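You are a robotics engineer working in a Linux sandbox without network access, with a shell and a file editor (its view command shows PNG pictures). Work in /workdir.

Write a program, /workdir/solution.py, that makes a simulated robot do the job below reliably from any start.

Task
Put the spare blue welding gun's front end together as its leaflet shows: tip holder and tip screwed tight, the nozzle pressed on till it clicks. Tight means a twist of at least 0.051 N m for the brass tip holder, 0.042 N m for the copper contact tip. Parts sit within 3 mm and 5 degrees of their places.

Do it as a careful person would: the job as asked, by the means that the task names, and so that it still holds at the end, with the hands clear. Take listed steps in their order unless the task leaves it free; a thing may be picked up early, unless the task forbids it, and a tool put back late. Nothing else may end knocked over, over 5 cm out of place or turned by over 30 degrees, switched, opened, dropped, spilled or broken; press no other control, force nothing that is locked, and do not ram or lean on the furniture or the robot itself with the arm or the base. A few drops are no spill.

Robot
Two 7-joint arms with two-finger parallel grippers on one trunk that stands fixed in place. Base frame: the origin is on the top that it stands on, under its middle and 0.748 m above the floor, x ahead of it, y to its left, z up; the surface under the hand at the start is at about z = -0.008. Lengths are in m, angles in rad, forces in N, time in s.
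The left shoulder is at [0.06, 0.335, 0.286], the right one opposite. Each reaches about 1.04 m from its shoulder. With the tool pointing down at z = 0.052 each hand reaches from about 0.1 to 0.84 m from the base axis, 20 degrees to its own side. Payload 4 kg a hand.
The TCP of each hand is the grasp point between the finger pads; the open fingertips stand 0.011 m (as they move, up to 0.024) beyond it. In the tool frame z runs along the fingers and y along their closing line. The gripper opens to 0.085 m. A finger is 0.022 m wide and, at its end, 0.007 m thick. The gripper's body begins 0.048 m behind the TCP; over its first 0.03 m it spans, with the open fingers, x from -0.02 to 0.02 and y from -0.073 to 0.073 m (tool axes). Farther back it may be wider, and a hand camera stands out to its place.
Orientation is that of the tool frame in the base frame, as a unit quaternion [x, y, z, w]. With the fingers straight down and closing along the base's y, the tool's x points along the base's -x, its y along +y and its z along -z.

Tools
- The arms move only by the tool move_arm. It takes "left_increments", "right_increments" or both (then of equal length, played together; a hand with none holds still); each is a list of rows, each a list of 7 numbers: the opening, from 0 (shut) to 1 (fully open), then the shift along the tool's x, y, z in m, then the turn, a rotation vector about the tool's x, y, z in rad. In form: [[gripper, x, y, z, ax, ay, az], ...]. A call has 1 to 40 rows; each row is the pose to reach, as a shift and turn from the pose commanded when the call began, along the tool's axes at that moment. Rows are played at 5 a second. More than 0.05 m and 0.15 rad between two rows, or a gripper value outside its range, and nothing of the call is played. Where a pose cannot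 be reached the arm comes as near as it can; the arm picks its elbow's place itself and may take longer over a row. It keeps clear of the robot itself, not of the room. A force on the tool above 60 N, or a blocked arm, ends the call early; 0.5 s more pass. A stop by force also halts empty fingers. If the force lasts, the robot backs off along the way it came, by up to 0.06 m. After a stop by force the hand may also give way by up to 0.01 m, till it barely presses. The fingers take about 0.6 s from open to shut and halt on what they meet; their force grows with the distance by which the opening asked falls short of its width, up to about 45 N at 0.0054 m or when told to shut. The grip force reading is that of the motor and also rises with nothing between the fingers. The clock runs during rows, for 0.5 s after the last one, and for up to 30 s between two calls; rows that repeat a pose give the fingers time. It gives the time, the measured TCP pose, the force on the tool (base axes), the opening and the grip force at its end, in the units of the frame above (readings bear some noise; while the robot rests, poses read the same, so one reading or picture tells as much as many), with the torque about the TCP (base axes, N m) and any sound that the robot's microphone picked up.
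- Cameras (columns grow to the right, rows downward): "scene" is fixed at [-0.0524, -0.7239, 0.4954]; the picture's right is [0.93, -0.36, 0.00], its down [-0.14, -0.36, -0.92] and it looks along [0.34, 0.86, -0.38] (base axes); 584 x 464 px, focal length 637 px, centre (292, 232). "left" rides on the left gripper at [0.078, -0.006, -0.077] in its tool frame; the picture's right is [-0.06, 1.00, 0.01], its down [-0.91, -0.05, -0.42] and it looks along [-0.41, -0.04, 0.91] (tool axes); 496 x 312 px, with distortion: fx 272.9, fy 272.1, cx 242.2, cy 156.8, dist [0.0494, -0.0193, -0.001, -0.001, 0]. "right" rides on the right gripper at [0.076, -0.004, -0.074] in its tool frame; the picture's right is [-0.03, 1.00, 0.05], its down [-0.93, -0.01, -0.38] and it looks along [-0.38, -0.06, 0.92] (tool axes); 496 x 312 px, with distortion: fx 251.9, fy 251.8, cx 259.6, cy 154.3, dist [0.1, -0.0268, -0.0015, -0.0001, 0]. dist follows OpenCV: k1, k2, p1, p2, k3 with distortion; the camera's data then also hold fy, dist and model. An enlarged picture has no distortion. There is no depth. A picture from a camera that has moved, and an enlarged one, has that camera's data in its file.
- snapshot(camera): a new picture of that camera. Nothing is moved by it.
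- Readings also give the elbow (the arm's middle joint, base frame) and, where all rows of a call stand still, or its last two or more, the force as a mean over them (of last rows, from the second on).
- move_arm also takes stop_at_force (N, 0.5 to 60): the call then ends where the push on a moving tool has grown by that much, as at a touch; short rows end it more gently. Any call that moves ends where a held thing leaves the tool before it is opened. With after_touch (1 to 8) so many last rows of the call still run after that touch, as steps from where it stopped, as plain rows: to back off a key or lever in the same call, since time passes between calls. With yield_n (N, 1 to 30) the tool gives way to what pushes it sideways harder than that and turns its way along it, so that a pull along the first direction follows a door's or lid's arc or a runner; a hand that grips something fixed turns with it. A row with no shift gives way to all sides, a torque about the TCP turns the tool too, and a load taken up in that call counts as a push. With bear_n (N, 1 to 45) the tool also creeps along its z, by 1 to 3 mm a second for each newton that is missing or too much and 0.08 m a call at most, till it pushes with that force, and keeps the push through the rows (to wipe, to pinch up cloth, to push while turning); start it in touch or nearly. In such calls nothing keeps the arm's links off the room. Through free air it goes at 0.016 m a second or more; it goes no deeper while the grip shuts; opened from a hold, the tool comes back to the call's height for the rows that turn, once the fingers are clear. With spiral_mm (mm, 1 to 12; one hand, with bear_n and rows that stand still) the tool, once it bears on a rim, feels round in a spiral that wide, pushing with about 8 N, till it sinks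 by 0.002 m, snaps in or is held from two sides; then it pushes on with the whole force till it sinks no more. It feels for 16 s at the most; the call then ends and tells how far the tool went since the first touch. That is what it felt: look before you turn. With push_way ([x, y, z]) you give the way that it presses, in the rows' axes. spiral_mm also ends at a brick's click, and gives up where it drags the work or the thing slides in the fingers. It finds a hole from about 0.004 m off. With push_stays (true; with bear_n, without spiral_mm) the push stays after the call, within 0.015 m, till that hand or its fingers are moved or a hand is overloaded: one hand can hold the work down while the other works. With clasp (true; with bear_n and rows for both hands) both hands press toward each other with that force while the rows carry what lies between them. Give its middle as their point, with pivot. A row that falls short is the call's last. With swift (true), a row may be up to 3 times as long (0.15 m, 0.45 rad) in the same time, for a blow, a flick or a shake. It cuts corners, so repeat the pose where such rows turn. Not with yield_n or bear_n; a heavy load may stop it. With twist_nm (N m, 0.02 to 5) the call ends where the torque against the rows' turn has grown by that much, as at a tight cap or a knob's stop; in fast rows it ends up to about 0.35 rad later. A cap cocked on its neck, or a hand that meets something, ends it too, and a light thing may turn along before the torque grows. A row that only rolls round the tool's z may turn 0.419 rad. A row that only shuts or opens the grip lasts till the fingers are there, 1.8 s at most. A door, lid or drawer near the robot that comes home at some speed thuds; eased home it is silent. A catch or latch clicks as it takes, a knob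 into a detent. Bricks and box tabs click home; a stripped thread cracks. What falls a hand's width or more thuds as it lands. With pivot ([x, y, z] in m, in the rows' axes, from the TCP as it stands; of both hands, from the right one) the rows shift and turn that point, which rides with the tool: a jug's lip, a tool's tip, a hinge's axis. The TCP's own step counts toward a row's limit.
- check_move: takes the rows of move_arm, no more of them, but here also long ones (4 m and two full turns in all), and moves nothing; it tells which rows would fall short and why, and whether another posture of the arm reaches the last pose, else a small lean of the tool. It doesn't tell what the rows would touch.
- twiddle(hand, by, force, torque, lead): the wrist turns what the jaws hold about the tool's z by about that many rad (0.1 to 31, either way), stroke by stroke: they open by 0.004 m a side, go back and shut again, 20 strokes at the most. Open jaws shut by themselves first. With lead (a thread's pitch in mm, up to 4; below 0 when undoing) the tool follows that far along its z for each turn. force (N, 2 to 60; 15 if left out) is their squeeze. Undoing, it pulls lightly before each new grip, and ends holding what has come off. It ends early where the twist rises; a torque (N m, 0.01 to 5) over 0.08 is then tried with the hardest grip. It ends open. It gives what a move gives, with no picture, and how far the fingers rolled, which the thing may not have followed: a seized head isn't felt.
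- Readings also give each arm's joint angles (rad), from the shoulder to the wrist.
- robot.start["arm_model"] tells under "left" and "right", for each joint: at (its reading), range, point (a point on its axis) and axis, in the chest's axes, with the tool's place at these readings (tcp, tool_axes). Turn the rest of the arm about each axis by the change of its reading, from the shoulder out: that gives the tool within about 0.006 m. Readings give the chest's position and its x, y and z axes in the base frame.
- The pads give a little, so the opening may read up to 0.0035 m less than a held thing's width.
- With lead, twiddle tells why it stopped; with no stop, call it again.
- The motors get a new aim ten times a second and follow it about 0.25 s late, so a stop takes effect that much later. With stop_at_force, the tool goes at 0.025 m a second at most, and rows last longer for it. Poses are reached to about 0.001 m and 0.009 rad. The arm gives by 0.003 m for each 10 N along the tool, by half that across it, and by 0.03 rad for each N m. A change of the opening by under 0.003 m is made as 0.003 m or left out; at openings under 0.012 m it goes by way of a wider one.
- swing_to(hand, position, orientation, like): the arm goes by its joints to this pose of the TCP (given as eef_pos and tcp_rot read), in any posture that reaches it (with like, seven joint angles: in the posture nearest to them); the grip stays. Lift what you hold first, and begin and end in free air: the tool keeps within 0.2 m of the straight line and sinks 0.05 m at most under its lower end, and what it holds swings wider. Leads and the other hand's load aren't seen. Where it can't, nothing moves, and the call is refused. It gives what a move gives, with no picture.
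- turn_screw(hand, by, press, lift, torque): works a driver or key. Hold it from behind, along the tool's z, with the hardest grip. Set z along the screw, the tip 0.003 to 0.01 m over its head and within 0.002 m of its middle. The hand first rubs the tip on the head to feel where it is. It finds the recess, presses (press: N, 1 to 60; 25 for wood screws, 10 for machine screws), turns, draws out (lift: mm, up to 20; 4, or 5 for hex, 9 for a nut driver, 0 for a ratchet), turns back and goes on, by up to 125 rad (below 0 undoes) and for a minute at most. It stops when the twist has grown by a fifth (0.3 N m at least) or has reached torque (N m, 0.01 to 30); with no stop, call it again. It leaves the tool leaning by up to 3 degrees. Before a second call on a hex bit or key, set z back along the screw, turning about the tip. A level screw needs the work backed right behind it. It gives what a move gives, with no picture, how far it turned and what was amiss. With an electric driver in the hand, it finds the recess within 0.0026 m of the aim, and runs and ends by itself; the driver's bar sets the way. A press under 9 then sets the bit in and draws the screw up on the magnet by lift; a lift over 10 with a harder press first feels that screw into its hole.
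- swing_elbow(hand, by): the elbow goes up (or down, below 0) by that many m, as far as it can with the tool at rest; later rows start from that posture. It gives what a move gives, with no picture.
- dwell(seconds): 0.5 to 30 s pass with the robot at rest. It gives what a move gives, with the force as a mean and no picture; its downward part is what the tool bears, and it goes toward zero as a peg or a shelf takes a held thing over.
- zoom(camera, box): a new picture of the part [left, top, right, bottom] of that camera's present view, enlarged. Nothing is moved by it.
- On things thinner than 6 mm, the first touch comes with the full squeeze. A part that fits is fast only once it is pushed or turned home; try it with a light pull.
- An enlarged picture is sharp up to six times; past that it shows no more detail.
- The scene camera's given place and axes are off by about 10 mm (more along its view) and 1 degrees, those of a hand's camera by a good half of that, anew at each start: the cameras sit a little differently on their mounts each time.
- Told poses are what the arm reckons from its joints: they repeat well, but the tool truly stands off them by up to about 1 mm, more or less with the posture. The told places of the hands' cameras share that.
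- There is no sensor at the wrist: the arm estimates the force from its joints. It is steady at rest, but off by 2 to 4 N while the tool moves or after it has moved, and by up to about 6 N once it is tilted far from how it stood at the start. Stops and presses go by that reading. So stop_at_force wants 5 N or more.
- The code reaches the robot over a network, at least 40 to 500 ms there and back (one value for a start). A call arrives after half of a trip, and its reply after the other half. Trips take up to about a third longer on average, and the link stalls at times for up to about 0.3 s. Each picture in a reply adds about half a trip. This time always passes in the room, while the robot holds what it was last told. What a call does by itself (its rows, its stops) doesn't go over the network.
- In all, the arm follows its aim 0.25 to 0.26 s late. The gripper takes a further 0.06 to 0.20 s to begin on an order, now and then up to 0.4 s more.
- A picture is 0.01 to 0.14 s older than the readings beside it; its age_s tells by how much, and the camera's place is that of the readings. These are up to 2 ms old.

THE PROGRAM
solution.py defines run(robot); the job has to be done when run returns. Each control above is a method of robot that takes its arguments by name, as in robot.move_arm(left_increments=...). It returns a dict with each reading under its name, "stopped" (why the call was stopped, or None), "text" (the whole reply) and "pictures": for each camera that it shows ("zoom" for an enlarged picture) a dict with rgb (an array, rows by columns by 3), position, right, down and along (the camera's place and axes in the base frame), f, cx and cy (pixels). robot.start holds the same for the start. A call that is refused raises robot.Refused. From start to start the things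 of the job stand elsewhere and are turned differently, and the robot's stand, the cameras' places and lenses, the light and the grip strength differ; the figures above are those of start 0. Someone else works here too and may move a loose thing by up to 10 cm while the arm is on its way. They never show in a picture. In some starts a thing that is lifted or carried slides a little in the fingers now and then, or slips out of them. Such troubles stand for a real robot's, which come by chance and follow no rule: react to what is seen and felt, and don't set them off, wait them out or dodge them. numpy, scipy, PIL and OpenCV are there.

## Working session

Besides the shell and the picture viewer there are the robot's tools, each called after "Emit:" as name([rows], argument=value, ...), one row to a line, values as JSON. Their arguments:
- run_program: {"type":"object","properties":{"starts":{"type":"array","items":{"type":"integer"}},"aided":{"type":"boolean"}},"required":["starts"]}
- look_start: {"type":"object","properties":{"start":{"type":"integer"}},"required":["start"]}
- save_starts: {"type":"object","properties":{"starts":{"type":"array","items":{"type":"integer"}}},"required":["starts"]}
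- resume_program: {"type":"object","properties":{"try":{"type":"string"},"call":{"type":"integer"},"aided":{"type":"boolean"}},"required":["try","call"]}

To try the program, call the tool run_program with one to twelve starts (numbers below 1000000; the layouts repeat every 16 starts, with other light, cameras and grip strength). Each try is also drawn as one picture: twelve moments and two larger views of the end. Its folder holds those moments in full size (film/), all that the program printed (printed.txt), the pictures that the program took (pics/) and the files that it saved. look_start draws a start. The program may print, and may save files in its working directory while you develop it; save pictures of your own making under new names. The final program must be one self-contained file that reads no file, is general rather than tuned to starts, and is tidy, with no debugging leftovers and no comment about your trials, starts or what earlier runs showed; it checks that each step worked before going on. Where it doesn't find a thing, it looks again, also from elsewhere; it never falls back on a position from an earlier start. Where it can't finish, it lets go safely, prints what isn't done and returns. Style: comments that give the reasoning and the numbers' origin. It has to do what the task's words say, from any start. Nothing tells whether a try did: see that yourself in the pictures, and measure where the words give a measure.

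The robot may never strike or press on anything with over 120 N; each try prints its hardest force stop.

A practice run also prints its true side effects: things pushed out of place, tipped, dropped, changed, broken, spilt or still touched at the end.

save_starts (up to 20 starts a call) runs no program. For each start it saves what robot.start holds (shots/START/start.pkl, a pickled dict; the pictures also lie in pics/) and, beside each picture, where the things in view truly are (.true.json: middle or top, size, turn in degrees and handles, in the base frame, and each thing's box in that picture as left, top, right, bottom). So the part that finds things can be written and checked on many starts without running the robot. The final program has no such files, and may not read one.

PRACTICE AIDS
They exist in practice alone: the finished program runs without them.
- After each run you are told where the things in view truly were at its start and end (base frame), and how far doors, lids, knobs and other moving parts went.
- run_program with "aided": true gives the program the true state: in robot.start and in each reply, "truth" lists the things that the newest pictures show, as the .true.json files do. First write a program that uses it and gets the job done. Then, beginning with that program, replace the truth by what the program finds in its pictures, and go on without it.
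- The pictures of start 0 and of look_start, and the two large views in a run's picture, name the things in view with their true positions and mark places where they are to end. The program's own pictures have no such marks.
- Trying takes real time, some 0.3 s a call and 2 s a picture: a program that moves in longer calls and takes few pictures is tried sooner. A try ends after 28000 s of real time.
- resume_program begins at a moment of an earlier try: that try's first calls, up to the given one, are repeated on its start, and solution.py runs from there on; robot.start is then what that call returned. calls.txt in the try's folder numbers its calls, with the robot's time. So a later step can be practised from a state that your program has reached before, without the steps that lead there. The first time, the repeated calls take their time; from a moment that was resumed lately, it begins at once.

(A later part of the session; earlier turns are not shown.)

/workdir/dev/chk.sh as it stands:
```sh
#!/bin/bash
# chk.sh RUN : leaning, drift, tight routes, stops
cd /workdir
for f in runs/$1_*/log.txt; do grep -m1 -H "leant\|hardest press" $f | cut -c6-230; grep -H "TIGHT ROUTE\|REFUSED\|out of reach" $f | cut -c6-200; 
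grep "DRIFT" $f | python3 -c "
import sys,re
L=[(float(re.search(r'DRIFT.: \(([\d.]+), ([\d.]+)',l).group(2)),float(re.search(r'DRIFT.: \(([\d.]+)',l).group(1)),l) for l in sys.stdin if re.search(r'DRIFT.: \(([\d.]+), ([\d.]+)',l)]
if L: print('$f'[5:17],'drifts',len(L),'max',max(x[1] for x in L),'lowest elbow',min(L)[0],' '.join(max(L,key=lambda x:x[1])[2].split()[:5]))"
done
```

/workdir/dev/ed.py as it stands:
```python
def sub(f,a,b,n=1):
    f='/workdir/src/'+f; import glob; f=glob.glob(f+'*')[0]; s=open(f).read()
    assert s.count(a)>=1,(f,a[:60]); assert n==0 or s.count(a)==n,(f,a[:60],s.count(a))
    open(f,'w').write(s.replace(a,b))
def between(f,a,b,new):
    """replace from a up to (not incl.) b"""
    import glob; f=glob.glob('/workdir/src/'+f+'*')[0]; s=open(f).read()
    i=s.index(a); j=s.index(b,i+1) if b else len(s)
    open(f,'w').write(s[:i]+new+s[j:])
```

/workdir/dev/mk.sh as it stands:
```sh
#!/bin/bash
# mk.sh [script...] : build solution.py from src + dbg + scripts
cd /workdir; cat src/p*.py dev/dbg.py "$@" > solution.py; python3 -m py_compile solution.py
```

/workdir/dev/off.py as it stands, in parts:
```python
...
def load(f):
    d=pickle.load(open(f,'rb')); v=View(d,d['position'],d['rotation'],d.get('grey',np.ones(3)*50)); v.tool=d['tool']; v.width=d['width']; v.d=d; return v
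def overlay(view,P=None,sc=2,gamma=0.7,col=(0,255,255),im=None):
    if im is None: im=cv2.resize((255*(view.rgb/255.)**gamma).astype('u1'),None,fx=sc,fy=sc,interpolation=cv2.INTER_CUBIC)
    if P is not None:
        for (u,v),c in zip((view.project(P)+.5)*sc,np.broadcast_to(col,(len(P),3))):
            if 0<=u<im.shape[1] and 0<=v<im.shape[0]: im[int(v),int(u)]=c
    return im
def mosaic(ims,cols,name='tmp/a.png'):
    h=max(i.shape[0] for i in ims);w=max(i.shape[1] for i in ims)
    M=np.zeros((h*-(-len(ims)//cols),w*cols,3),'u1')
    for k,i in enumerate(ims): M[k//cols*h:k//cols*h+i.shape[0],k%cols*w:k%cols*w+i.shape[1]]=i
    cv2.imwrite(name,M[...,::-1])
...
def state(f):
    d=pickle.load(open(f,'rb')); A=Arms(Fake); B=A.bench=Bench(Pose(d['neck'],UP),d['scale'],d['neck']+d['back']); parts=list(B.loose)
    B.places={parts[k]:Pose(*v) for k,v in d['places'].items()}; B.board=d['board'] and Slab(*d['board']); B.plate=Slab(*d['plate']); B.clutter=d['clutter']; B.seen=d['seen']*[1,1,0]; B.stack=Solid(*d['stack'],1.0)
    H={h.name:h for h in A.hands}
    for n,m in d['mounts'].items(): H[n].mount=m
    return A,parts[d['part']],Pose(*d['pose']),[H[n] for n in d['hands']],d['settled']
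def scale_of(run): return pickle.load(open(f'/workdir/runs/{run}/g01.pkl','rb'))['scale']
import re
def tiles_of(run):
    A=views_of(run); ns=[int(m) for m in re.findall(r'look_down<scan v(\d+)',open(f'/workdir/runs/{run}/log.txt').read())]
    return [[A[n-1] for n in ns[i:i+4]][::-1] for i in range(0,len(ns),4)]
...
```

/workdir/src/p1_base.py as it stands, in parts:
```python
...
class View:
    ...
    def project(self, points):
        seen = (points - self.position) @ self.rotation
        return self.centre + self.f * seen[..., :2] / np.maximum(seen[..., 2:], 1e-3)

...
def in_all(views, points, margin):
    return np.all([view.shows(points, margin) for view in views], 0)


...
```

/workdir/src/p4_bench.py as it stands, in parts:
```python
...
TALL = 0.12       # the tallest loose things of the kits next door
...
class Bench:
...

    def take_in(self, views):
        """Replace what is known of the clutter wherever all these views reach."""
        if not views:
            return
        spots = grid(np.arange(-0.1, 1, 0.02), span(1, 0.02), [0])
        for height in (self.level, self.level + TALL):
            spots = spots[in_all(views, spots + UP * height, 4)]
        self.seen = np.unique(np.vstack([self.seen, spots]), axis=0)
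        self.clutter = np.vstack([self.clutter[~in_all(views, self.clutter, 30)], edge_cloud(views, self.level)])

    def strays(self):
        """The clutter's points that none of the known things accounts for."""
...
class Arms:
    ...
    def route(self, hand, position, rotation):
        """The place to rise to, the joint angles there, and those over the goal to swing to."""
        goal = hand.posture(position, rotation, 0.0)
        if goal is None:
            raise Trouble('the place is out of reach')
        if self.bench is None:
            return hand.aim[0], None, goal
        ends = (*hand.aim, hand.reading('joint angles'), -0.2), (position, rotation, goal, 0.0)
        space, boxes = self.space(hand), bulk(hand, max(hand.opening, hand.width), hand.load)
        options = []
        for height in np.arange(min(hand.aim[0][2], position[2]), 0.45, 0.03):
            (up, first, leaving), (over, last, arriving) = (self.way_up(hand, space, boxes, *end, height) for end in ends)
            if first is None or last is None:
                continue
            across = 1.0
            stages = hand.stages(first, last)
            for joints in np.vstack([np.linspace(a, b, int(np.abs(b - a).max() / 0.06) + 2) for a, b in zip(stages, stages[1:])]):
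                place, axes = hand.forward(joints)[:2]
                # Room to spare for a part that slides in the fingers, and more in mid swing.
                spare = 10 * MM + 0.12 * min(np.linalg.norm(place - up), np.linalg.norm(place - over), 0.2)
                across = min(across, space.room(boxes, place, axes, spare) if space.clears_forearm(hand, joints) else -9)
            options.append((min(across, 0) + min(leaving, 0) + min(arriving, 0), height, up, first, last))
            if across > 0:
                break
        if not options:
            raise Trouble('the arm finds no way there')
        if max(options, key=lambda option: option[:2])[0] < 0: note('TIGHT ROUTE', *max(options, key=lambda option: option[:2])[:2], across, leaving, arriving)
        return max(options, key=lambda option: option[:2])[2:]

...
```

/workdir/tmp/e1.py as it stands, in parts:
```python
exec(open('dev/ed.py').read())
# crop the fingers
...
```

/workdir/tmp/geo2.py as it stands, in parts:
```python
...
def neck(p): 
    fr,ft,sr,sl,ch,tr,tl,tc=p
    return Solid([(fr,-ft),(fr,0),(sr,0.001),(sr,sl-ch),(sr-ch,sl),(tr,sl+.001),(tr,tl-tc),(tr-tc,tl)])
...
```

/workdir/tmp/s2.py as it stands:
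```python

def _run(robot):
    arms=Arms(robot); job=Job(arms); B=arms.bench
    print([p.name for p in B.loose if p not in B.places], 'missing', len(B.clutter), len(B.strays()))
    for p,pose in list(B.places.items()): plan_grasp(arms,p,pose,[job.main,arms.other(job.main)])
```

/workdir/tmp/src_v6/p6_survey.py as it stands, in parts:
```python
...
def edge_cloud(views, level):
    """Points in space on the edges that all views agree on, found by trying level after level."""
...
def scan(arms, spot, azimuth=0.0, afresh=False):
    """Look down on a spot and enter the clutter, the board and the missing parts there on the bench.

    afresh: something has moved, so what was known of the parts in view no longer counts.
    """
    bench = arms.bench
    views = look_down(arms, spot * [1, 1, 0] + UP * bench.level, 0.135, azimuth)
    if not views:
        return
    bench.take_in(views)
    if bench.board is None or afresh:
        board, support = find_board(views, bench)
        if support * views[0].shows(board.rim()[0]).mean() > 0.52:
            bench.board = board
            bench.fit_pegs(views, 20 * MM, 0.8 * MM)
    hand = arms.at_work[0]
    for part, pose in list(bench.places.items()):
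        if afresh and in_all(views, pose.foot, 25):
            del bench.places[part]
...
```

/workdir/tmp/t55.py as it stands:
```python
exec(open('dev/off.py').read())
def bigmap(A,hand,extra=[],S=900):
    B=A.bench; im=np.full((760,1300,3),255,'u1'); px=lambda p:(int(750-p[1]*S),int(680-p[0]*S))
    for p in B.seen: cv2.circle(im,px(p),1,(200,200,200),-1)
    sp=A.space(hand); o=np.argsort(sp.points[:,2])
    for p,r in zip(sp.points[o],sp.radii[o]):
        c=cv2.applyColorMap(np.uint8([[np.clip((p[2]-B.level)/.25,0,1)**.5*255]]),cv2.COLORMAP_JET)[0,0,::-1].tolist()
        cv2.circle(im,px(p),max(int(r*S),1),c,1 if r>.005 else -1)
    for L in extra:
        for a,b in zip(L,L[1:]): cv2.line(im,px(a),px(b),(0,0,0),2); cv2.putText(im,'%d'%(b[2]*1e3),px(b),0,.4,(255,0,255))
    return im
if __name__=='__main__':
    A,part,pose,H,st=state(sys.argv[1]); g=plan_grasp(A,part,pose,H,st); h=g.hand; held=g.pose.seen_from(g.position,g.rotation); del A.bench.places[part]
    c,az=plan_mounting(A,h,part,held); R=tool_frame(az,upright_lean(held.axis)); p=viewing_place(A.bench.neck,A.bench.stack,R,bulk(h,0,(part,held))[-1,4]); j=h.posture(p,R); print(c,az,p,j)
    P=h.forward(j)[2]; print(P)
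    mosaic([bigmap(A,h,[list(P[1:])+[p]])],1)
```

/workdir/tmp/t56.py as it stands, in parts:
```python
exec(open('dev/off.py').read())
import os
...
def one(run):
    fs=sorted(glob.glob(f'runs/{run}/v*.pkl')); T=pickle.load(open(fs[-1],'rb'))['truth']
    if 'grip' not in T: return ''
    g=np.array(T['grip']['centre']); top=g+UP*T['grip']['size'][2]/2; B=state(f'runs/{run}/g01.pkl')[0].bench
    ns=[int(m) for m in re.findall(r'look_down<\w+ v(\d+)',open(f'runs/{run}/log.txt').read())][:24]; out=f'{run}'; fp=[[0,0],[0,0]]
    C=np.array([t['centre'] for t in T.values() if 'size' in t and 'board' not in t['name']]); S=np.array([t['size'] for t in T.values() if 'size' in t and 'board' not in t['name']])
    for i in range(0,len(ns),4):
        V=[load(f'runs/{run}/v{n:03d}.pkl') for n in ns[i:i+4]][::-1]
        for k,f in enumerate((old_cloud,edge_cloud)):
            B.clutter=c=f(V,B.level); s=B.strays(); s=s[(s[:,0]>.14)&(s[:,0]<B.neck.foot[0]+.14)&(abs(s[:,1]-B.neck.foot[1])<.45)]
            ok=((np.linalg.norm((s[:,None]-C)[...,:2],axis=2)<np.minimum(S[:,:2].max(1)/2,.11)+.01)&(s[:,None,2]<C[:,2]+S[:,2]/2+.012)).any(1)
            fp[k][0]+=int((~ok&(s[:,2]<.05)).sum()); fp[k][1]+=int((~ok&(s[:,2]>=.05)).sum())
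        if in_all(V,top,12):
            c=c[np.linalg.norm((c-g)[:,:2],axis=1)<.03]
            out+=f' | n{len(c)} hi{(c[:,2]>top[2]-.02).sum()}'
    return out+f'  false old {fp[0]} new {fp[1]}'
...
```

Emit:
run_program(starts=[100,101,104,99], aided=true)

```text
start 100: the program ran to its end; ended at 173 s after 107 calls; force stops 0; side effects: none; picture: runs/033_start100/film.png
truly, at the start (base frame, m): black heat shield middle [0.121, -0.01, 0.005], turned -160.0 degrees; red insulator middle [0.141, 0.055, 0.004], turned -94.0 degrees; nozzle spring middle [0.346, 0.014, 0.018], turned -98.0 degrees; white gas diffuser middle [0.1, -0.089, 0.008], turned 90.0 degrees; brass tip holder middle [0.293, -0.031, 0.019], turned 89.0 degrees; copper contact tip middle [0.327, -0.086, 0.02], turned -65.0 degrees; gas nozzle middle [0.36, -0.043, 0.051], turned 122.0 degrees; welding gun leaflet middle [0.543, -0.005, 0.138], turned -93.0 degrees; black leg insert middle [0.338, -0.168, 0.007], turned -103.0 degrees; black leg insert middle [0.375, -0.277, 0.007], turned -71.0 degrees; gun parts board middle [0.306, -0.041, 0.013], turned -65.0 degrees; hand guard middle [0.262, 0.31, 0.003], turned -93.0 degrees; dumbbell grip middle [0.314, 0.458, 0.052], turned -99.0 degrees; black leg insert middle [0.386, -0.346, 0.007], turned -66.0 degrees; hand guard middle [0.308, 0.376, 0.003], turned -128.0 degrees; long steel rib middle [0.247, -0.318, 0.026], turned -89.0 degrees
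truly, at the end (base frame, m): black heat shield middle [0.121, -0.01, 0.005], turned -160.0 degrees; red insulator middle [0.141, 0.055, 0.004], turned -94.0 degrees; nozzle spring middle [0.346, 0.014, 0.018], turned -98.0 degrees; white gas diffuser middle [0.1, -0.089, 0.008], turned 90.0 degrees; brass tip holder middle [0.293, -0.031, 0.019], turned 89.0 degrees; copper contact tip middle [0.327, -0.086, 0.02], turned -65.0 degrees; gas nozzle middle [0.36, -0.043, 0.051], turned 122.0 degrees; welding gun leaflet middle [0.543, -0.005, 0.138], turned -93.0 degrees; gun parts board middle [0.306, -0.041, 0.013], turned -65.0 degrees; black leg insert middle [0.338, -0.168, 0.007], turned -103.0 degrees; rusty dumbbell disc middle [0.29, 0.594, 0.012], turned -44.0 degrees; dumbbell grip middle [0.314, 0.458, 0.052], turned -99.0 degrees; black leg insert middle [0.375, -0.277, 0.007], turned -71.0 degrees
[] missing 7574 6030
cpu 50 pics 49

start 101: the program crashed; ended at 63 s after 43 calls; force stops 0; side effects: none; picture: runs/033_start101/film.png
truly, at the start (base frame, m): black heat shield middle [0.256, 0.236, -0.001], turned -76.0 degrees; red insulator middle [0.154, 0.238, -0.002], turned -42.0 degrees; nozzle spring middle [0.107, 0.036, -0.002], turned -113.0 degrees; white gas diffuser middle [0.345, 0.042, 0.002], turned 35.0 degrees; brass tip holder middle [0.236, 0.124, 0.013], turned 33.0 degrees; copper contact tip middle [0.235, 0.051, 0.014], turned -89.0 degrees; gas nozzle middle [0.285, 0.103, 0.047], turned 9.0 degrees; black leg insert middle [0.411, 0.011, 0.001], turned -33.0 degrees; black leg insert middle [0.42, -0.078, 0.001], turned -71.0 degrees; gun parts board middle [0.234, 0.102, 0.007], turned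 -89.0 degrees; long steel rib middle [0.288, -0.127, 0.022], turned -86.0 degrees; welding gun leaflet middle [0.446, 0.313, 0.124], turned -96.0 degrees; long steel rib middle [0.254, -0.129, 0.022], turned -86.0 degrees; black leg insert middle [0.427, -0.149, 0.001], turned -67.0 degrees; long steel rib middle [0.219, -0.132, 0.022], turned -86.0 degrees; long rib comb middle [0.236, -0.131, 0.004], turned -86.0 degrees
truly, at the end (base frame, m): black heat shield middle [0.256, 0.236, -0.001], turned -76.0 degrees; red insulator middle [0.154, 0.238, -0.002], turned -42.0 degrees; nozzle spring middle [0.107, 0.036, -0.002], turned -113.0 degrees; white gas diffuser middle [0.345, 0.042, 0.002], turned 35.0 degrees; brass tip holder middle [0.236, 0.124, 0.013], turned 33.0 degrees; copper contact tip middle [0.235, 0.051, 0.014], turned -89.0 degrees; gas nozzle middle [0.285, 0.103, 0.047], turned 9.0 degrees; welding gun leaflet middle [0.446, 0.313, 0.124], turned -96.0 degrees
cpu 5 pics 16
Traceback (most recent call last):
  File "solution.py", line 1989, in run
    try: _run(Spy(robot))
         ~~~~^^^^^^^^^^^^
  File "solution.py", line 2006, in _run
    arms=Arms(robot); job=Job(arms); B=arms.bench
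                          ~~~^^^^^^
  File "solution.py", line 1628, in __init__
    self.bench, self.main = measure_gun(arms)
                            ~~~~~~~~~~~^^^^^^
  File "solution.py", line 1143, in measure_gun
    rough.take_in(look_down(arms, neck.foot + [ahead, side * aside, -TALL / 2], 1.0, high=arms.HIGH + 0.1))
                  ~~~~~~~~~^^^^^^^^^^^^^^^^^^^^^^^^^^^^^^^^^^^^^^^^^^^^^^^^^^^^^^^^^^^^^^^^^^^^^^^^^^^^^^^
  File "solution.py", line 1080, in look_down
    arms.travel(hand, middle + shifts[0], rotation)
    ~~~~~~~~~~~^^^^^^^^^^^^^^^^^^^^^^^^^^^^^^^^^^^^
  File "solution.py", line 994, in travel
    up, first, last = self.route(hand, position, rotation)
                      ~~~~~~~~~~^^^^^^^^^^^^^^^^^^^^^^^^^^
  File "solution.py", line 1031, in route
    raise Trouble('the arm finds no way there')
<run_path>.Trouble: the arm finds no way there

start 104: the program crashed; ended at 71 s after 41 calls; force stops 0; side effects: none; picture: runs/033_start104/film.png
truly, at the start (base frame, m): black heat shield middle [0.481, 0.028, 0.009], turned -88.0 degrees; red insulator middle [0.274, 0.251, 0.003], turned 80.0 degrees; nozzle spring middle [0.244, 0.056, 0.003], turned 69.0 degrees; white gas diffuser middle [0.381, 0.208, 0.007], turned -1.0 degrees; brass tip holder middle [0.377, 0.087, 0.024], turned 146.0 degrees; copper contact tip middle [0.391, 0.047, 0.019], turned -93.0 degrees; gas nozzle middle [0.442, 0.093, 0.05], turned -149.0 degrees; hand guard middle [0.415, 0.449, 0.003], turned -43.0 degrees; dumbbell grip middle [0.376, 0.604, 0.052], turned -95.0 degrees; black leg insert middle [0.458, -0.097, 0.006], turned -75.0 degrees; black leg insert middle [0.445, -0.025, 0.006], turned -96.0 degrees; black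 leg insert middle [0.473, -0.165, 0.006], turned -68.0 degrees; welding gun leaflet middle [0.644, 0.307, 0.125], turned -97.0 degrees; hand guard middle [0.445, 0.592, 0.003], turned -59.0 degrees; long steel rib middle [0.277, -0.089, 0.027], turned -40.0 degrees; thick brass washer middle [0.263, 0.475, 0.002], turned -146.0 degrees
truly, at the end (base frame, m): black heat shield middle [0.481, 0.028, 0.009], turned -88.0 degrees; red insulator middle [0.274, 0.251, 0.003], turned 80.0 degrees; nozzle spring middle [0.244, 0.056, 0.003], turned 69.0 degrees; white gas diffuser middle [0.381, 0.208, 0.007], turned -1.0 degrees; brass tip holder middle [0.377, 0.087, 0.024], turned 146.0 degrees; copper contact tip middle [0.391, 0.047, 0.019], turned -93.0 degrees; gas nozzle middle [0.442, 0.093, 0.05], turned -149.0 degrees; dumbbell grip middle [0.376, 0.604, 0.052], turned -95.0 degrees
cpu 4 pics 16
Traceback (most recent call last):
  File "solution.py", line 1989, in run
    try: _run(Spy(robot))
         ~~~~^^^^^^^^^^^^
  File "solution.py", line 2006, in _run
    arms=Arms(robot); job=Job(arms); B=arms.bench
                          ~~~^^^^^^
  File "solution.py", line 1628, in __init__
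    self.bench, self.main = measure_gun(arms)
                            ~~~~~~~~~~~^^^^^^
  File "solution.py", line 1143, in measure_gun
    rough.take_in(look_down(arms, neck.foot + [ahead, side * aside, -TALL / 2], 1.0, high=arms.HIGH + 0.1))
                  ~~~~~~~~~^^^^^^^^^^^^^^^^^^^^^^^^^^^^^^^^^^^^^^^^^^^^^^^^^^^^^^^^^^^^^^^^^^^^^^^^^^^^^^^
  File "solution.py", line 1080, in look_down
    arms.travel(hand, middle + shifts[0], rotation)
    ~~~~~~~~~~~^^^^^^^^^^^^^^^^^^^^^^^^^^^^^^^^^^^^
  File "solution.py", line 994, in travel
    up, first, last = self.route(hand, position, rotation)
                      ~~~~~~~~~~^^^^^^^^^^^^^^^^^^^^^^^^^^
  File "solution.py", line 1031, in route
    raise Trouble('the arm finds no way there')
<run_path>.Trouble: the arm finds no way there

start 99: the program crashed; ended at 103 s after 58 calls; force stops 0; side effects: none; picture: runs/033_start99/film.png
truly, at the start (base frame, m): black heat shield middle [0.366, -0.359, 0.015], turned -103.0 degrees; red insulator middle [0.385, -0.199, -0.001], turned -134.0 degrees; nozzle spring middle [0.191, -0.359, 0.0], turned -120.0 degrees; white gas diffuser middle [0.333, -0.208, 0.002], turned -86.0 degrees; brass tip holder middle [0.317, -0.315, 0.022], turned 140.0 degrees; copper contact tip middle [0.309, -0.352, 0.016], turned -86.0 degrees; gas nozzle middle [0.358, -0.296, 0.05], turned 101.0 degrees; welding gun leaflet middle [0.579, -0.183, 0.133], turned -94.0 degrees; long steel rib middle [0.318, -0.531, 0.025], turned -86.0 degrees; long steel rib middle [0.354, -0.529, 0.025], turned -86.0 degrees; long steel rib middle [0.283, -0.534, 0.025], turned -86.0 degrees; long steel rib middle [0.247, -0.536, 0.025], turned -86.0 degrees;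 long rib comb middle [0.3, -0.532, 0.005], turned -86.0 degrees; hand guard middle [0.279, 0.058, -0.001], turned -40.0 degrees; black leg insert middle [0.428, -0.49, 0.003], turned -86.0 degrees; black leg insert middle [0.423, -0.418, 0.003], turned -86.0 degrees
truly, at the end (base frame, m): black heat shield middle [0.366, -0.359, 0.015], turned -103.0 degrees; red insulator middle [0.385, -0.199, -0.001], turned -134.0 degrees; nozzle spring middle [0.191, -0.359, 0.0], turned -120.0 degrees; white gas diffuser middle [0.333, -0.208, 0.002], turned -86.0 degrees; brass tip holder middle [0.317, -0.315, 0.022], turned 140.0 degrees; copper contact tip middle [0.309, -0.352, 0.016], turned -86.0 degrees; gas nozzle middle [0.358, -0.296, 0.05], turned 101.0 degrees; long steel rib middle [0.247, -0.536, 0.025], turned -86.0 degrees; long steel rib middle [0.283, -0.534, 0.025], turned -86.0 degrees; long steel rib middle [0.318, -0.531, 0.025], turned -86.0 degrees; long steel rib middle [0.354, -0.529, 0.025], turned -86.0 degrees; dumbbell grip middle [0.24, 0.217, 0.042], turned -44.0 degrees; long rib comb middle [0.3, -0.532, 0.005], turned -86.0 degrees
cpu 5 pics 20
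Traceback (most recent call last):
  File "solution.py", line 1989, in run
    try: _run(Spy(robot))
         ~~~~^^^^^^^^^^^^
  File "solution.py", line 2006, in _run
    arms=Arms(robot); job=Job(arms); B=arms.bench
                          ~~~^^^^^^
  File "solution.py", line 1628, in __init__
    self.bench, self.main = measure_gun(arms)
                            ~~~~~~~~~~~^^^^^^
  File "solution.py", line 1143, in measure_gun
    rough.take_in(look_down(arms, neck.foot + [ahead, side * aside, -TALL / 2], 1.0, high=arms.HIGH + 0.1))
                  ~~~~~~~~~^^^^^^^^^^^^^^^^^^^^^^^^^^^^^^^^^^^^^^^^^^^^^^^^^^^^^^^^^^^^^^^^^^^^^^^^^^^^^^^
  File "solution.py", line 1080, in look_down
    arms.travel(hand, middle + shifts[0], rotation)
    ~~~~~~~~~~~^^^^^^^^^^^^^^^^^^^^^^^^^^^^^^^^^^^^
  File "solution.py", line 994, in travel
    up, first, last = self.route(hand, position, rotation)
                      ~~~~~~~~~~^^^^^^^^^^^^^^^^^^^^^^^^^^
  File "solution.py", line 1031, in route
    raise Trouble('the arm finds no way there')
<run_path>.Trouble: the arm finds no way there
```

```bash
cd /workdir && cat > tmp/e2.py <<'EOF'
exec(open('dev/ed.py').read())
sub('p4','''        options = []
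        for height in np.arange(min(hand.aim[0][2], position[2]), 0.45, 0.03):''','''        lowest, options = min(hand.aim[0][2], position[2]), []
        for height in np.arange(lowest, max(lowest, self.HIGH + 0.08) + 0.01, 0.03):''')
EOF
python3 tmp/e2.py; dev/mk.sh tmp/s2.py; cat > tmp/t57.py <<'EOF'
import sys
src=open('tmp/t55.py').read(); exec(src[:src.index("if __name__")])
ims=[]
for f in sys.argv[1:]:
    A,part,pose,H,st=state(f); im=bigmap(A,H[0]); ims.append(im if len(sys.argv)<3 else cv2.resize(im,None,fx=.7,fy=.7,interpolation=cv2.INTER_AREA))
mosaic(ims,2 if len(ims)>1 else 1)
EOF
python3 tmp/t57.py runs/033_start100/g01.pkl; grep "#" runs/033_start100/log.txt | grep -v confirm | cut -c1-200
```

```text
  # neck rough [0.2323 0.0588 0.111 ] 0.3211 1.0
  # neck [0.2321 0.0582 0.1115] 0.9858 0.7607
  # pegs 1.6055 [ 0.  -0.8  0. ]
  # grasp heat shield right cost 0.9443 room 0.8981 w 0.0266 0.0346 az -0.2618 lean -0.3142 mid [ 4. -0. 21.] True
  # plan 1 True 3.3234
  # grasp insulator right cost 0.9434 room 0.8663 w 0.0187 0.0267 az 2.8798 lean 0.0 mid [ 0.  0. 22.] True
  # plan 2 True 2.4405
  # grasp tip holder right cost 4.1912 room 1.0 w 0.0187 0.0267 az -0.025 lean 0.0 mid [11.9737  0.     20.5699] False
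  # plan 3 True 2.785
  # grasp diffuser left cost 0.5558 room 0.886 w 0.0191 0.0271 az 2.8798 lean 0.0 mid [ 0.  0. 16.] True
  # plan 4 True 2.5831
  # grasp contact tip right cost 0.3067 room 1.0 w 0.0099 0.0179 az 0.7854 lean 0.0 mid [ 0.      0.     17.2323] True
  # plan 5 True 1.1406
  # grasp spring right cost 0.6634 room 1.0 w 0.0172 0.026 az 2.3562 lean 0.0 mid [ 0.  0. 18.] True
  # plan 6 True 1.5553
  # grasp nozzle right cost 0.2625 room 1.0 w 0.0246 0.0326 az 0.7854 lean 0.0 mid [ 0.      0.     20.5071] True
  # plan 7 True 2.1453
```

View /workdir/tmp/a.png

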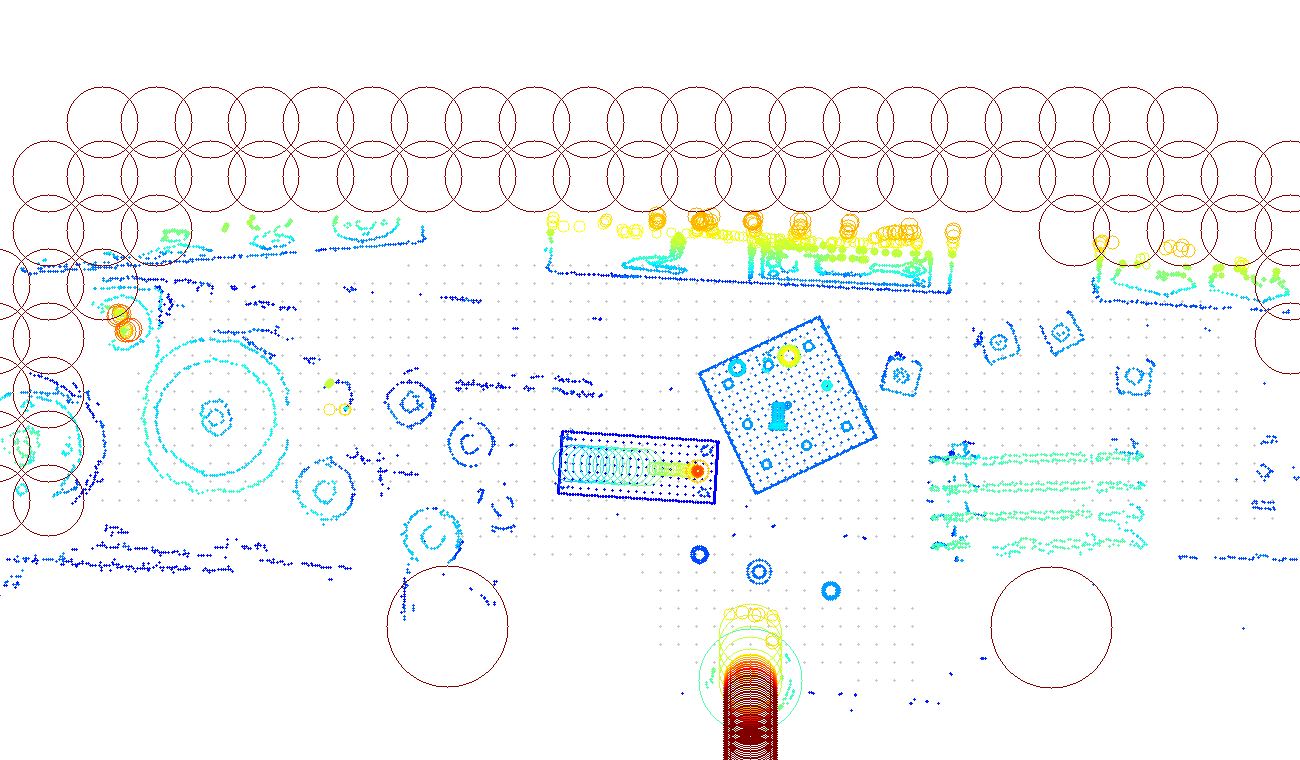

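```bash
cd /workdir && cat > tmp/e2.py <<'EOF'
exec(open('dev/ed.py').read())
sub('p4','''    def take_in(self, views):
        """Replace what is known of the clutter wherever all these views reach."""
''','''    def take_in(self, views, afresh=False):
        """Replace what is known of the clutter wherever all these views reach.

        Tall things are easily missed in one look, so they are kept, unless something has moved.
        """
''')
sub('p4','''        self.clutter = np.vstack([self.clutter[~in_all(views, self.clutter, 30)], edge_cloud(views, self.level)])
''','''        stale = in_all(views, self.clutter, 30) & (afresh | (self.clutter[:, 2] < self.level + TALL / 2))
        self.clutter = np.vstack([self.clutter[~stale], edge_cloud(views, self.level)])
''')
sub('p6','''    bench.take_in(views)
''','''    bench.take_in(views, afresh)
''')
EOF
python3 tmp/e2.py; dev/mk.sh tmp/s2.py
```

```text
(no output)
```

Emit:
run_program(starts=[100,101,104,99], aided=true)

```text
start 100: the program ran to its end; ended at 181 s after 106 calls; force stops 0; side effects: none; picture: runs/034_start100/film.png
truly, at the start (base frame, m): black heat shield middle [0.121, -0.01, 0.005], turned -160.0 degrees; red insulator middle [0.141, 0.055, 0.004], turned -94.0 degrees; nozzle spring middle [0.346, 0.014, 0.018], turned -98.0 degrees; white gas diffuser middle [0.1, -0.089, 0.008], turned 90.0 degrees; brass tip holder middle [0.293, -0.031, 0.019], turned 89.0 degrees; copper contact tip middle [0.327, -0.086, 0.02], turned -65.0 degrees; gas nozzle middle [0.36, -0.043, 0.051], turned 122.0 degrees; welding gun leaflet middle [0.543, -0.005, 0.138], turned -93.0 degrees; black leg insert middle [0.338, -0.168, 0.007], turned -103.0 degrees; black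 leg insert middle [0.375, -0.277, 0.007], turned -71.0 degrees; gun parts board middle [0.306, -0.041, 0.013], turned -65.0 degrees; hand guard middle [0.262, 0.31, 0.003], turned -93.0 degrees; dumbbell grip middle [0.314, 0.458, 0.052], turned -99.0 degrees; black leg insert middle [0.386, -0.346, 0.007], turned -66.0 degrees; hand guard middle [0.308, 0.376, 0.003], turned -128.0 degrees; long steel rib middle [0.247, -0.318, 0.026], turned -89.0 degrees
truly, at the end (base frame, m): black heat shield middle [0.121, -0.01, 0.005], turned -160.0 degrees; red insulator middle [0.141, 0.055, 0.004], turned -94.0 degrees; nozzle spring middle [0.346, 0.014, 0.018], turned -98.0 degrees; white gas diffuser middle [0.1, -0.089, 0.008], turned 90.0 degrees; brass tip holder middle [0.293, -0.031, 0.019], turned 89.0 degrees; copper contact tip middle [0.327, -0.086, 0.02], turned -65.0 degrees; gas nozzle middle [0.36, -0.043, 0.051], turned 122.0 degrees; welding gun leaflet middle [0.543, -0.005, 0.138], turned -93.0 degrees; gun parts board middle [0.306, -0.041, 0.013], turned -65.0 degrees; black leg insert middle [0.338, -0.168, 0.007], turned -103.0 degrees; rusty dumbbell disc middle [0.29, 0.594, 0.012], turned -44.0 degrees; dumbbell grip middle [0.314, 0.458, 0.052], turned -99.0 degrees; black leg insert middle [0.375, -0.277, 0.007], turned -71.0 degrees
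[] missing 7840 5338
cpu 57 pics 47

start 101: the program ran to its end; ended at 171 s after 118 calls; force stops 0; side effects: none; picture: runs/034_start101/film.png
truly, at the start (base frame, m): black heat shield middle [0.256, 0.236, -0.001], turned -76.0 degrees; red insulator middle [0.154, 0.238, -0.002], turned -42.0 degrees; nozzle spring middle [0.107, 0.036, -0.002], turned -113.0 degrees; white gas diffuser middle [0.345, 0.042, 0.002], turned 35.0 degrees; brass tip holder middle [0.236, 0.124, 0.013], turned 33.0 degrees; copper contact tip middle [0.235, 0.051, 0.014], turned -89.0 degrees; gas nozzle middle [0.285, 0.103, 0.047], turned 9.0 degrees; black leg insert middle [0.411, 0.011, 0.001], turned -33.0 degrees; black leg insert middle [0.42, -0.078, 0.001], turned -71.0 degrees; gun parts board middle [0.234, 0.102, 0.007], turned -89.0 degrees; long steel rib middle [0.288, -0.127, 0.022], turned -86.0 degrees; welding gun leaflet middle [0.446, 0.313, 0.124], turned -96.0 degrees; long steel rib middle [0.254, -0.129, 0.022], turned -86.0 degrees; black leg insert middle [0.427, -0.149, 0.001], turned -67.0 degrees; long steel rib middle [0.219, -0.132, 0.022], turned -86.0 degrees; long rib comb middle [0.236, -0.131, 0.004], turned -86.0 degrees
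truly, at the end (base frame, m): black heat shield middle [0.256, 0.236, -0.001], turned -76.0 degrees; red insulator middle [0.154, 0.238, -0.002], turned -42.0 degrees; nozzle spring middle [0.107, 0.036, -0.002], turned -113.0 degrees; white gas diffuser middle [0.345, 0.042, 0.002], turned 35.0 degrees; brass tip holder middle [0.236, 0.124, 0.013], turned 33.0 degrees; copper contact tip middle [0.235, 0.051, 0.014], turned -89.0 degrees; gas nozzle middle [0.285, 0.103, 0.047], turned 9.0 degrees; welding gun leaflet middle [0.446, 0.313, 0.124], turned -96.0 degrees; black leg insert middle [0.411, 0.011, 0.001], turned -33.0 degrees; dumbbell grip middle [0.209, 0.682, 0.044], turned -65.0 degrees; gun parts board middle [0.234, 0.102, 0.007], turned -89.0 degrees; black leg insert middle [0.42, -0.078, 0.001], turned -71.0 degrees; long steel rib middle [0.288, -0.127, 0.022], turned -86.0 degrees; long steel rib middle [0.254, -0.129, 0.022], turned -86.0 degrees; dumbbell leaflet middle [0.463, 0.794, 0.124], turned -73.0 degrees; hand guard middle [0.223, 0.566, -0.003], turned -66.0 degrees
[] missing 7224 6012
cpu 75 pics 46

start 104: the program ran to its end; ended at 222 s after 136 calls; force stops 0; side effects: none; picture: runs/034_start104/film.png
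truly, at the start (base frame, m): black heat shield middle [0.481, 0.028, 0.009], turned -88.0 degrees; red insulator middle [0.274, 0.251, 0.003], turned 80.0 degrees; nozzle spring middle [0.244, 0.056, 0.003], turned 69.0 degrees; white gas diffuser middle [0.381, 0.208, 0.007], turned -1.0 degrees; brass tip holder middle [0.377, 0.087, 0.024], turned 146.0 degrees; copper contact tip middle [0.391, 0.047, 0.019], turned -93.0 degrees; gas nozzle middle [0.442, 0.093, 0.05], turned -149.0 degrees; hand guard middle [0.415, 0.449, 0.003], turned -43.0 degrees; dumbbell grip middle [0.376, 0.604, 0.052], turned -95.0 degrees; black leg insert middle [0.458, -0.097, 0.006], turned -75.0 degrees; black leg insert middle [0.445, -0.025, 0.006], turned -96.0 degrees; black leg insert middle [0.473, -0.165, 0.006], turned -68.0 degrees; welding gun leaflet middle [0.644, 0.307, 0.125], turned -97.0 degrees; hand guard middle [0.445, 0.592, 0.003], turned -59.0 degrees; long steel rib middle [0.277, -0.089, 0.027], turned -40.0 degrees; thick brass washer middle [0.263, 0.475, 0.002], turned -146.0 degrees
truly, at the end (base frame, m): black heat shield middle [0.481, 0.028, 0.009], turned -88.0 degrees; red insulator middle [0.274, 0.251, 0.003], turned 80.0 degrees; nozzle spring middle [0.244, 0.056, 0.003], turned 69.0 degrees; white gas diffuser middle [0.381, 0.208, 0.007], turned -1.0 degrees; brass tip holder middle [0.377, 0.087, 0.024], turned 146.0 degrees; copper contact tip middle [0.391, 0.047, 0.019], turned -93.0 degrees; gas nozzle middle [0.442, 0.093, 0.05], turned -149.0 degrees; welding gun leaflet middle [0.644, 0.307, 0.125], turned -97.0 degrees; gun parts board middle [0.394, 0.095, 0.011], turned -93.0 degrees; black leg insert middle [0.445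, -0.025, 0.006], turned -96.0 degrees
[] missing 5283 4194
cpu 61 pics 56

start 99: the program ran to its end; ended at 208 s after 120 calls; force stops 0; side effects: none; picture: runs/034_start99/film.png
truly, at the start (base frame, m): black heat shield middle [0.366, -0.359, 0.015], turned -103.0 degrees; red insulator middle [0.385, -0.199, -0.001], turned -134.0 degrees; nozzle spring middle [0.191, -0.359, 0.0], turned -120.0 degrees; white gas diffuser middle [0.333, -0.208, 0.002], turned -86.0 degrees; brass tip holder middle [0.317, -0.315, 0.022], turned 140.0 degrees; copper contact tip middle [0.309, -0.352, 0.016], turned -86.0 degrees; gas nozzle middle [0.358, -0.296, 0.05], turned 101.0 degrees; welding gun leaflet middle [0.579, -0.183, 0.133], turned -94.0 degrees; long steel rib middle [0.318, -0.531, 0.025], turned -86.0 degrees; long steel rib middle [0.354, -0.529, 0.025], turned -86.0 degrees; long steel rib middle [0.283, -0.534, 0.025], turned -86.0 degrees; long steel rib middle [0.247, -0.536, 0.025], turned -86.0 degrees; long rib comb middle [0.3, -0.532, 0.005], turned -86.0 degrees; hand guard middle [0.279, 0.058, -0.001], turned -40.0 degrees; black leg insert middle [0.428, -0.49, 0.003], turned -86.0 degrees; black leg insert middle [0.423, -0.418, 0.003], turned -86.0 degrees
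truly, at the end (base frame, m): black heat shield middle [0.366, -0.359, 0.015], turned -103.0 degrees; red insulator middle [0.385, -0.199, -0.001], turned -134.0 degrees; nozzle spring middle [0.191, -0.359, 0.0], turned -120.0 degrees; white gas diffuser middle [0.333, -0.208, 0.002], turned -86.0 degrees; brass tip holder middle [0.317, -0.315, 0.022], turned 140.0 degrees; copper contact tip middle [0.309, -0.352, 0.016], turned -86.0 degrees; gas nozzle middle [0.358, -0.296, 0.05], turned 101.0 degrees; welding gun leaflet middle [0.579, -0.183, 0.133], turned -94.0 degrees; gun parts board middle [0.305, -0.3, 0.008], turned -86.0 degrees; black leg insert middle [0.423, -0.418, 0.003], turned -86.0 degrees; black leg insert middle [0.428, -0.49, 0.003], turned -86.0 degrees; long steel rib middle [0.354, -0.529, 0.025], turned -86.0 degrees
[] missing 7645 6389
cpu 109 pics 47
```

```bash
cd /workdir && python3 tmp/t57.py runs/034_*/g01.pkl; dev/chk.sh 034 | cut -c1-170;  grep -h "# grasp\|False [0-9]" runs/034_start{101,104,99}/log.txt | cut -c1-150
```

```text
034_start101/log.txt:79 113.7 move_ r measure_gun<__init__  [155.7, 245.9, 208.7] F [0.7, 0.9, 1.1] w 85.2  {'right hand out of reach, approached as far as the arm can': 
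034_start101/log.txt:  # TIGHT ROUTE -1.2729 0.4487 1.0 -1.2729 1
  # grasp heat shield right cost 6.5315 room 0.1991 w 0.0274 0.0354 az -0.7854 lean -0.3142 mid [-6.  0. 23.] False
  # grasp insulator right cost 11.2092 room 0.123 w 0.0193 0.0273 az 1.5708 lean 1.0123 mid [-12.  -0.  23.] False
  # grasp tip holder right cost 4.4962 room 0.7402 w 0.0193 0.0273 az -1.0472 lean 0.0 mid [ 6.3252  0.     20.616 ] False
  # grasp contact tip right cost 3.6695 room 0.9455 w 0.0101 0.0181 az 2.618 lean -0.6632 mid [ 6.7809 -0.     20.9995] False
  # grasp nozzle right cost 3.2231 room 1.0 w 0.0254 0.0334 az 1.0472 lean 0.0 mid [ 0.      0.     20.4926] False
  # grasp spring right cost 3.7605 room 1.0 w 0.0177 0.0257 az 0.0 lean -0.4887 mid [ 6.  0. 20.] False
  # grasp diffuser right cost 3.3145 room 0.9197 w 0.0197 0.0277 az 1.8326 lean 0.0 mid [ 0.  0. 16.] False
  # grasp insulator right cost 1.45 room 0.8424 w 0.0184 0.0264 az 0.7854 lean 0.3142 mid [-8. -0. 23.] True
  # grasp tip holder right cost 0.3562 room 1.0 w 0.0124 0.0264 az 1.0472 lean 0.1396 mid [-0.2357 -0.     18.6771] True
  # grasp diffuser right cost 0.7417 room 0.8143 w 0.0188 0.0268 az 1.309 lean 0.3142 mid [-0. -0. 22.] True
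  # grasp contact tip right cost 0.4436 room 0.9934 w 0.0097 0.0177 az 0.7854 lean 0.1396 mid [-0.1684  0.     20.1979] True
  # grasp nozzle right cost 0.3104 room 1.0 w 0.0242 0.0322 az 0.7854 lean 0.1396 mid [ 0.0673  0.     20.5208] True
  # grasp spring left cost 0.7195 room 0.8968 w 0.0168 0.0248 az -1.0472 lean 0.0 mid [ 0.  0. 19.] True
  # grasp heat shield right cost 1.4054 room 0.9542 w 0.0261 0.0341 az -3.0966 lean 0.1396 mid [-0. -0. 20.] True
  # grasp heat shield right cost 3.8667 room 0.8934 w 0.0285 0.0365 az -1.309 lean 0.0 mid [ 0.  0. 20.] False
  # grasp insulator left cost 3.5995 room 0.9894 w 0.02 0.028 az 0.7854 lean 0.0 mid [-4. -0. 19.] False
  # grasp tip holder left cost 3.566 room 1.0 w 0.0135 0.028 az -0.2618 lean 0.1396 mid [ 3.7432  0.     21.8271] False
  # grasp contact tip left cost 4.3583 room 0.8412 w 0.0105 0.0185 az 1.309 lean -0.3142 mid [ 4.4073  0.     20.2534] False
  # grasp nozzle left cost 3.2462 room 1.0 w 0.0264 0.0344 az -1.0472 lean 0.1396 mid [ 0.0734 -0.     21.478 ] False
  # grasp spring left cost 3.8645 room 0.8713 w 0.0183 0.0263 az -2.0944 lean 0.4887 mid [-4.  0. 21.] False
  # grasp diffuser left cost 10.9322 room 0.0351 w 0.0211 0.0297 az -1.7632 lean -0.3142 mid [ 8. -0. 28.] False
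```

View /workdir/tmp/a.png

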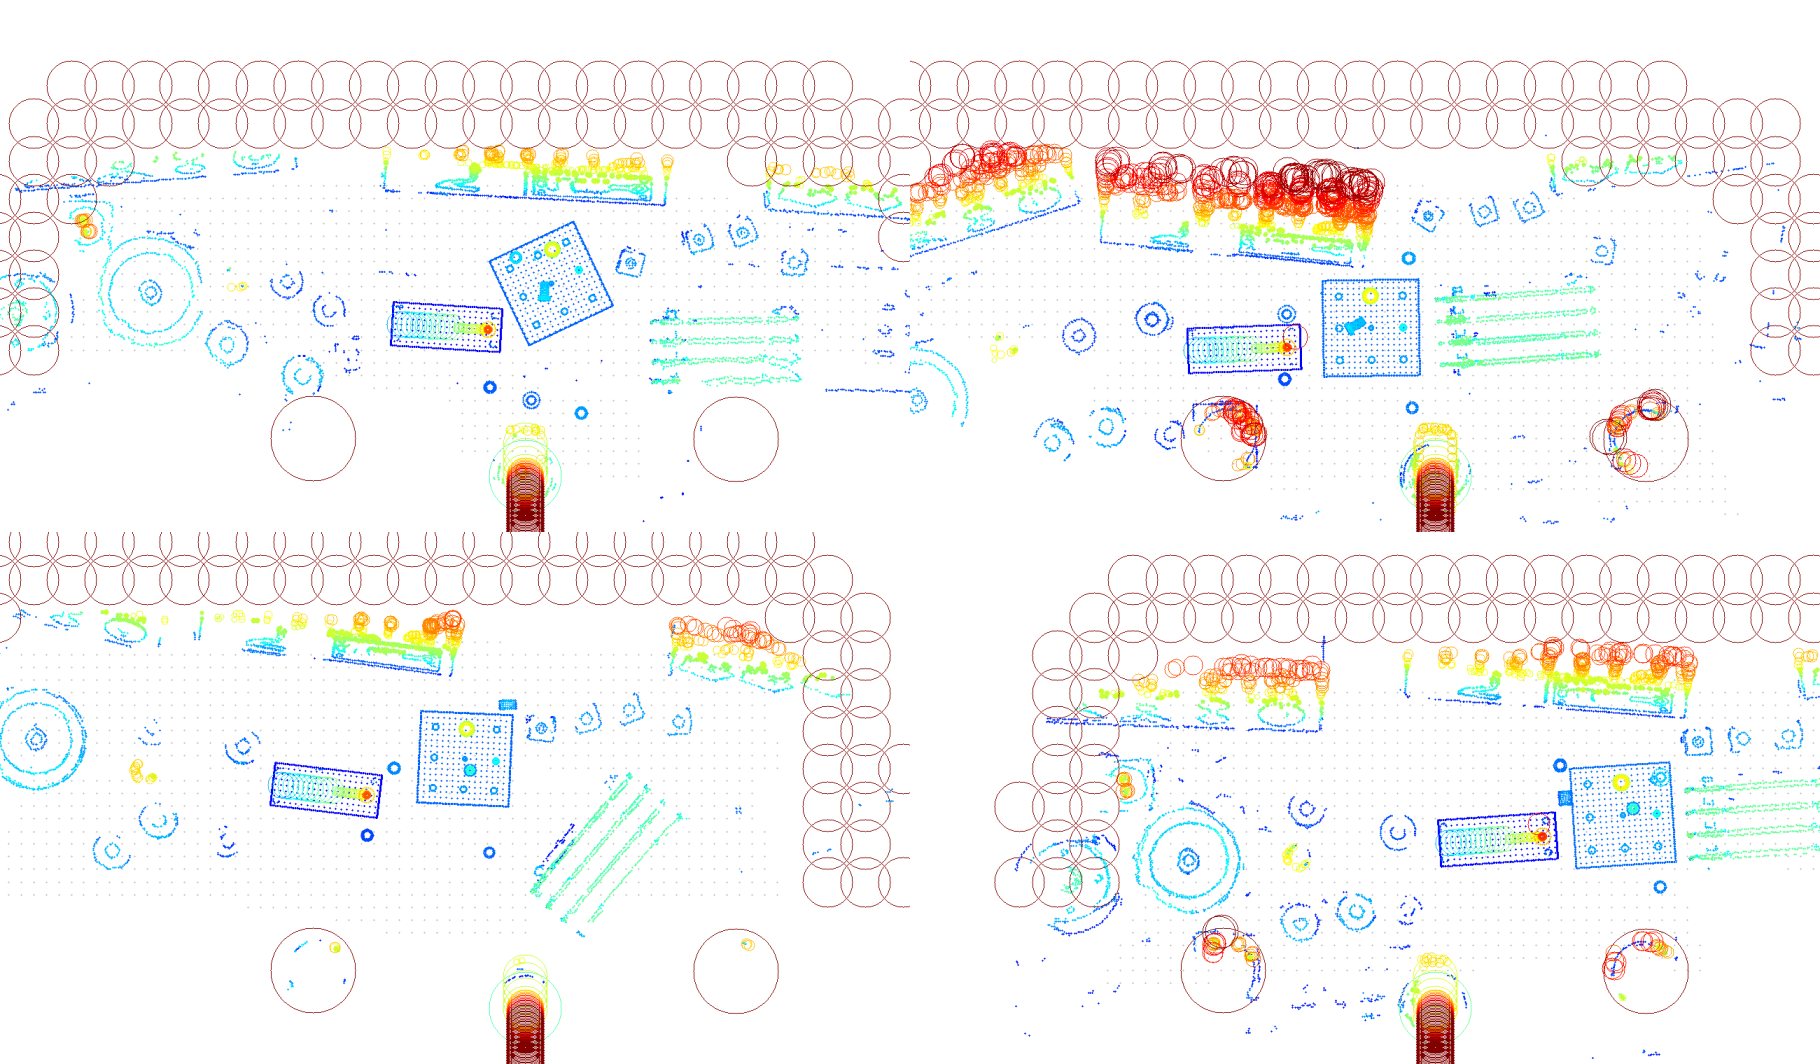

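```bash
cd /workdir; cat > tmp/t58.py <<'EOF'
exec(open('dev/off.py').read())
ims=[]
for run,ks in (('034_start100',(1,2)),('034_start101',range(8)),('034_start99',range(8))):
    B=state(f'runs/{run}/g01.pkl')[0].bench
    ns=[int(m) for m in re.findall(r'look_down<\w+ v(\d+)',open(f'runs/{run}/log.txt').read())]
    for k in ks:
        V=[load(f'runs/{run}/v{n:03d}.pkl') for n in ns[4*k:4*k+4]][::-1]
        if not V: continue
        B.clutter=edge_cloud(V,B.level); s=B.strays(); s=s[s[:,2]>.06]
        near=s[np.linalg.norm((s-B.neck.foot)[:,:2],axis=1)<.07]
        print(run,k,V[0].size,len(s),near-B.neck.foot)
        if len(near) or '100' in run:
            im=overlay(V[0],sc=1.5)
            for (u,v),p in zip(V[0].project(s)*1.5,s): cv2.circle(im,(int(u),int(v)),2,(255,0,255),1)
            ims.append(im)
mosaic(ims,2)
EOF
python3 tmp/t58.py
```

```text
034_start100 1 [496 216] 118 []
034_start100 2 [496 211] 221 []
034_start101 0 [496 312] 21 []
034_start101 1 [496 211] 532 []
034_start101 2 [496 211] 103 [[-0.0007 -0.0027 -0.0352]]
034_start101 3 [496 211] 227 []
034_start101 4 [496 312] 2 [[ 0.0162 -0.0133  0.0976]
 [ 0.016  -0.0125  0.097 ]]
034_start101 5 [496 312] 57 []
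034_start101 6 [496 312] 153 []
034_start99 0 [496 312] 0 []
034_start99 1 [496 211] 188 []
034_start99 2 [496 207] 90 []
034_start99 3 [496 207] 305 []
034_start99 4 [496 312] 1 [[0.0193 0.0057 0.0725]]
034_start99 5 [496 312] 10 []
034_start99 6 [496 312] 132 []
```

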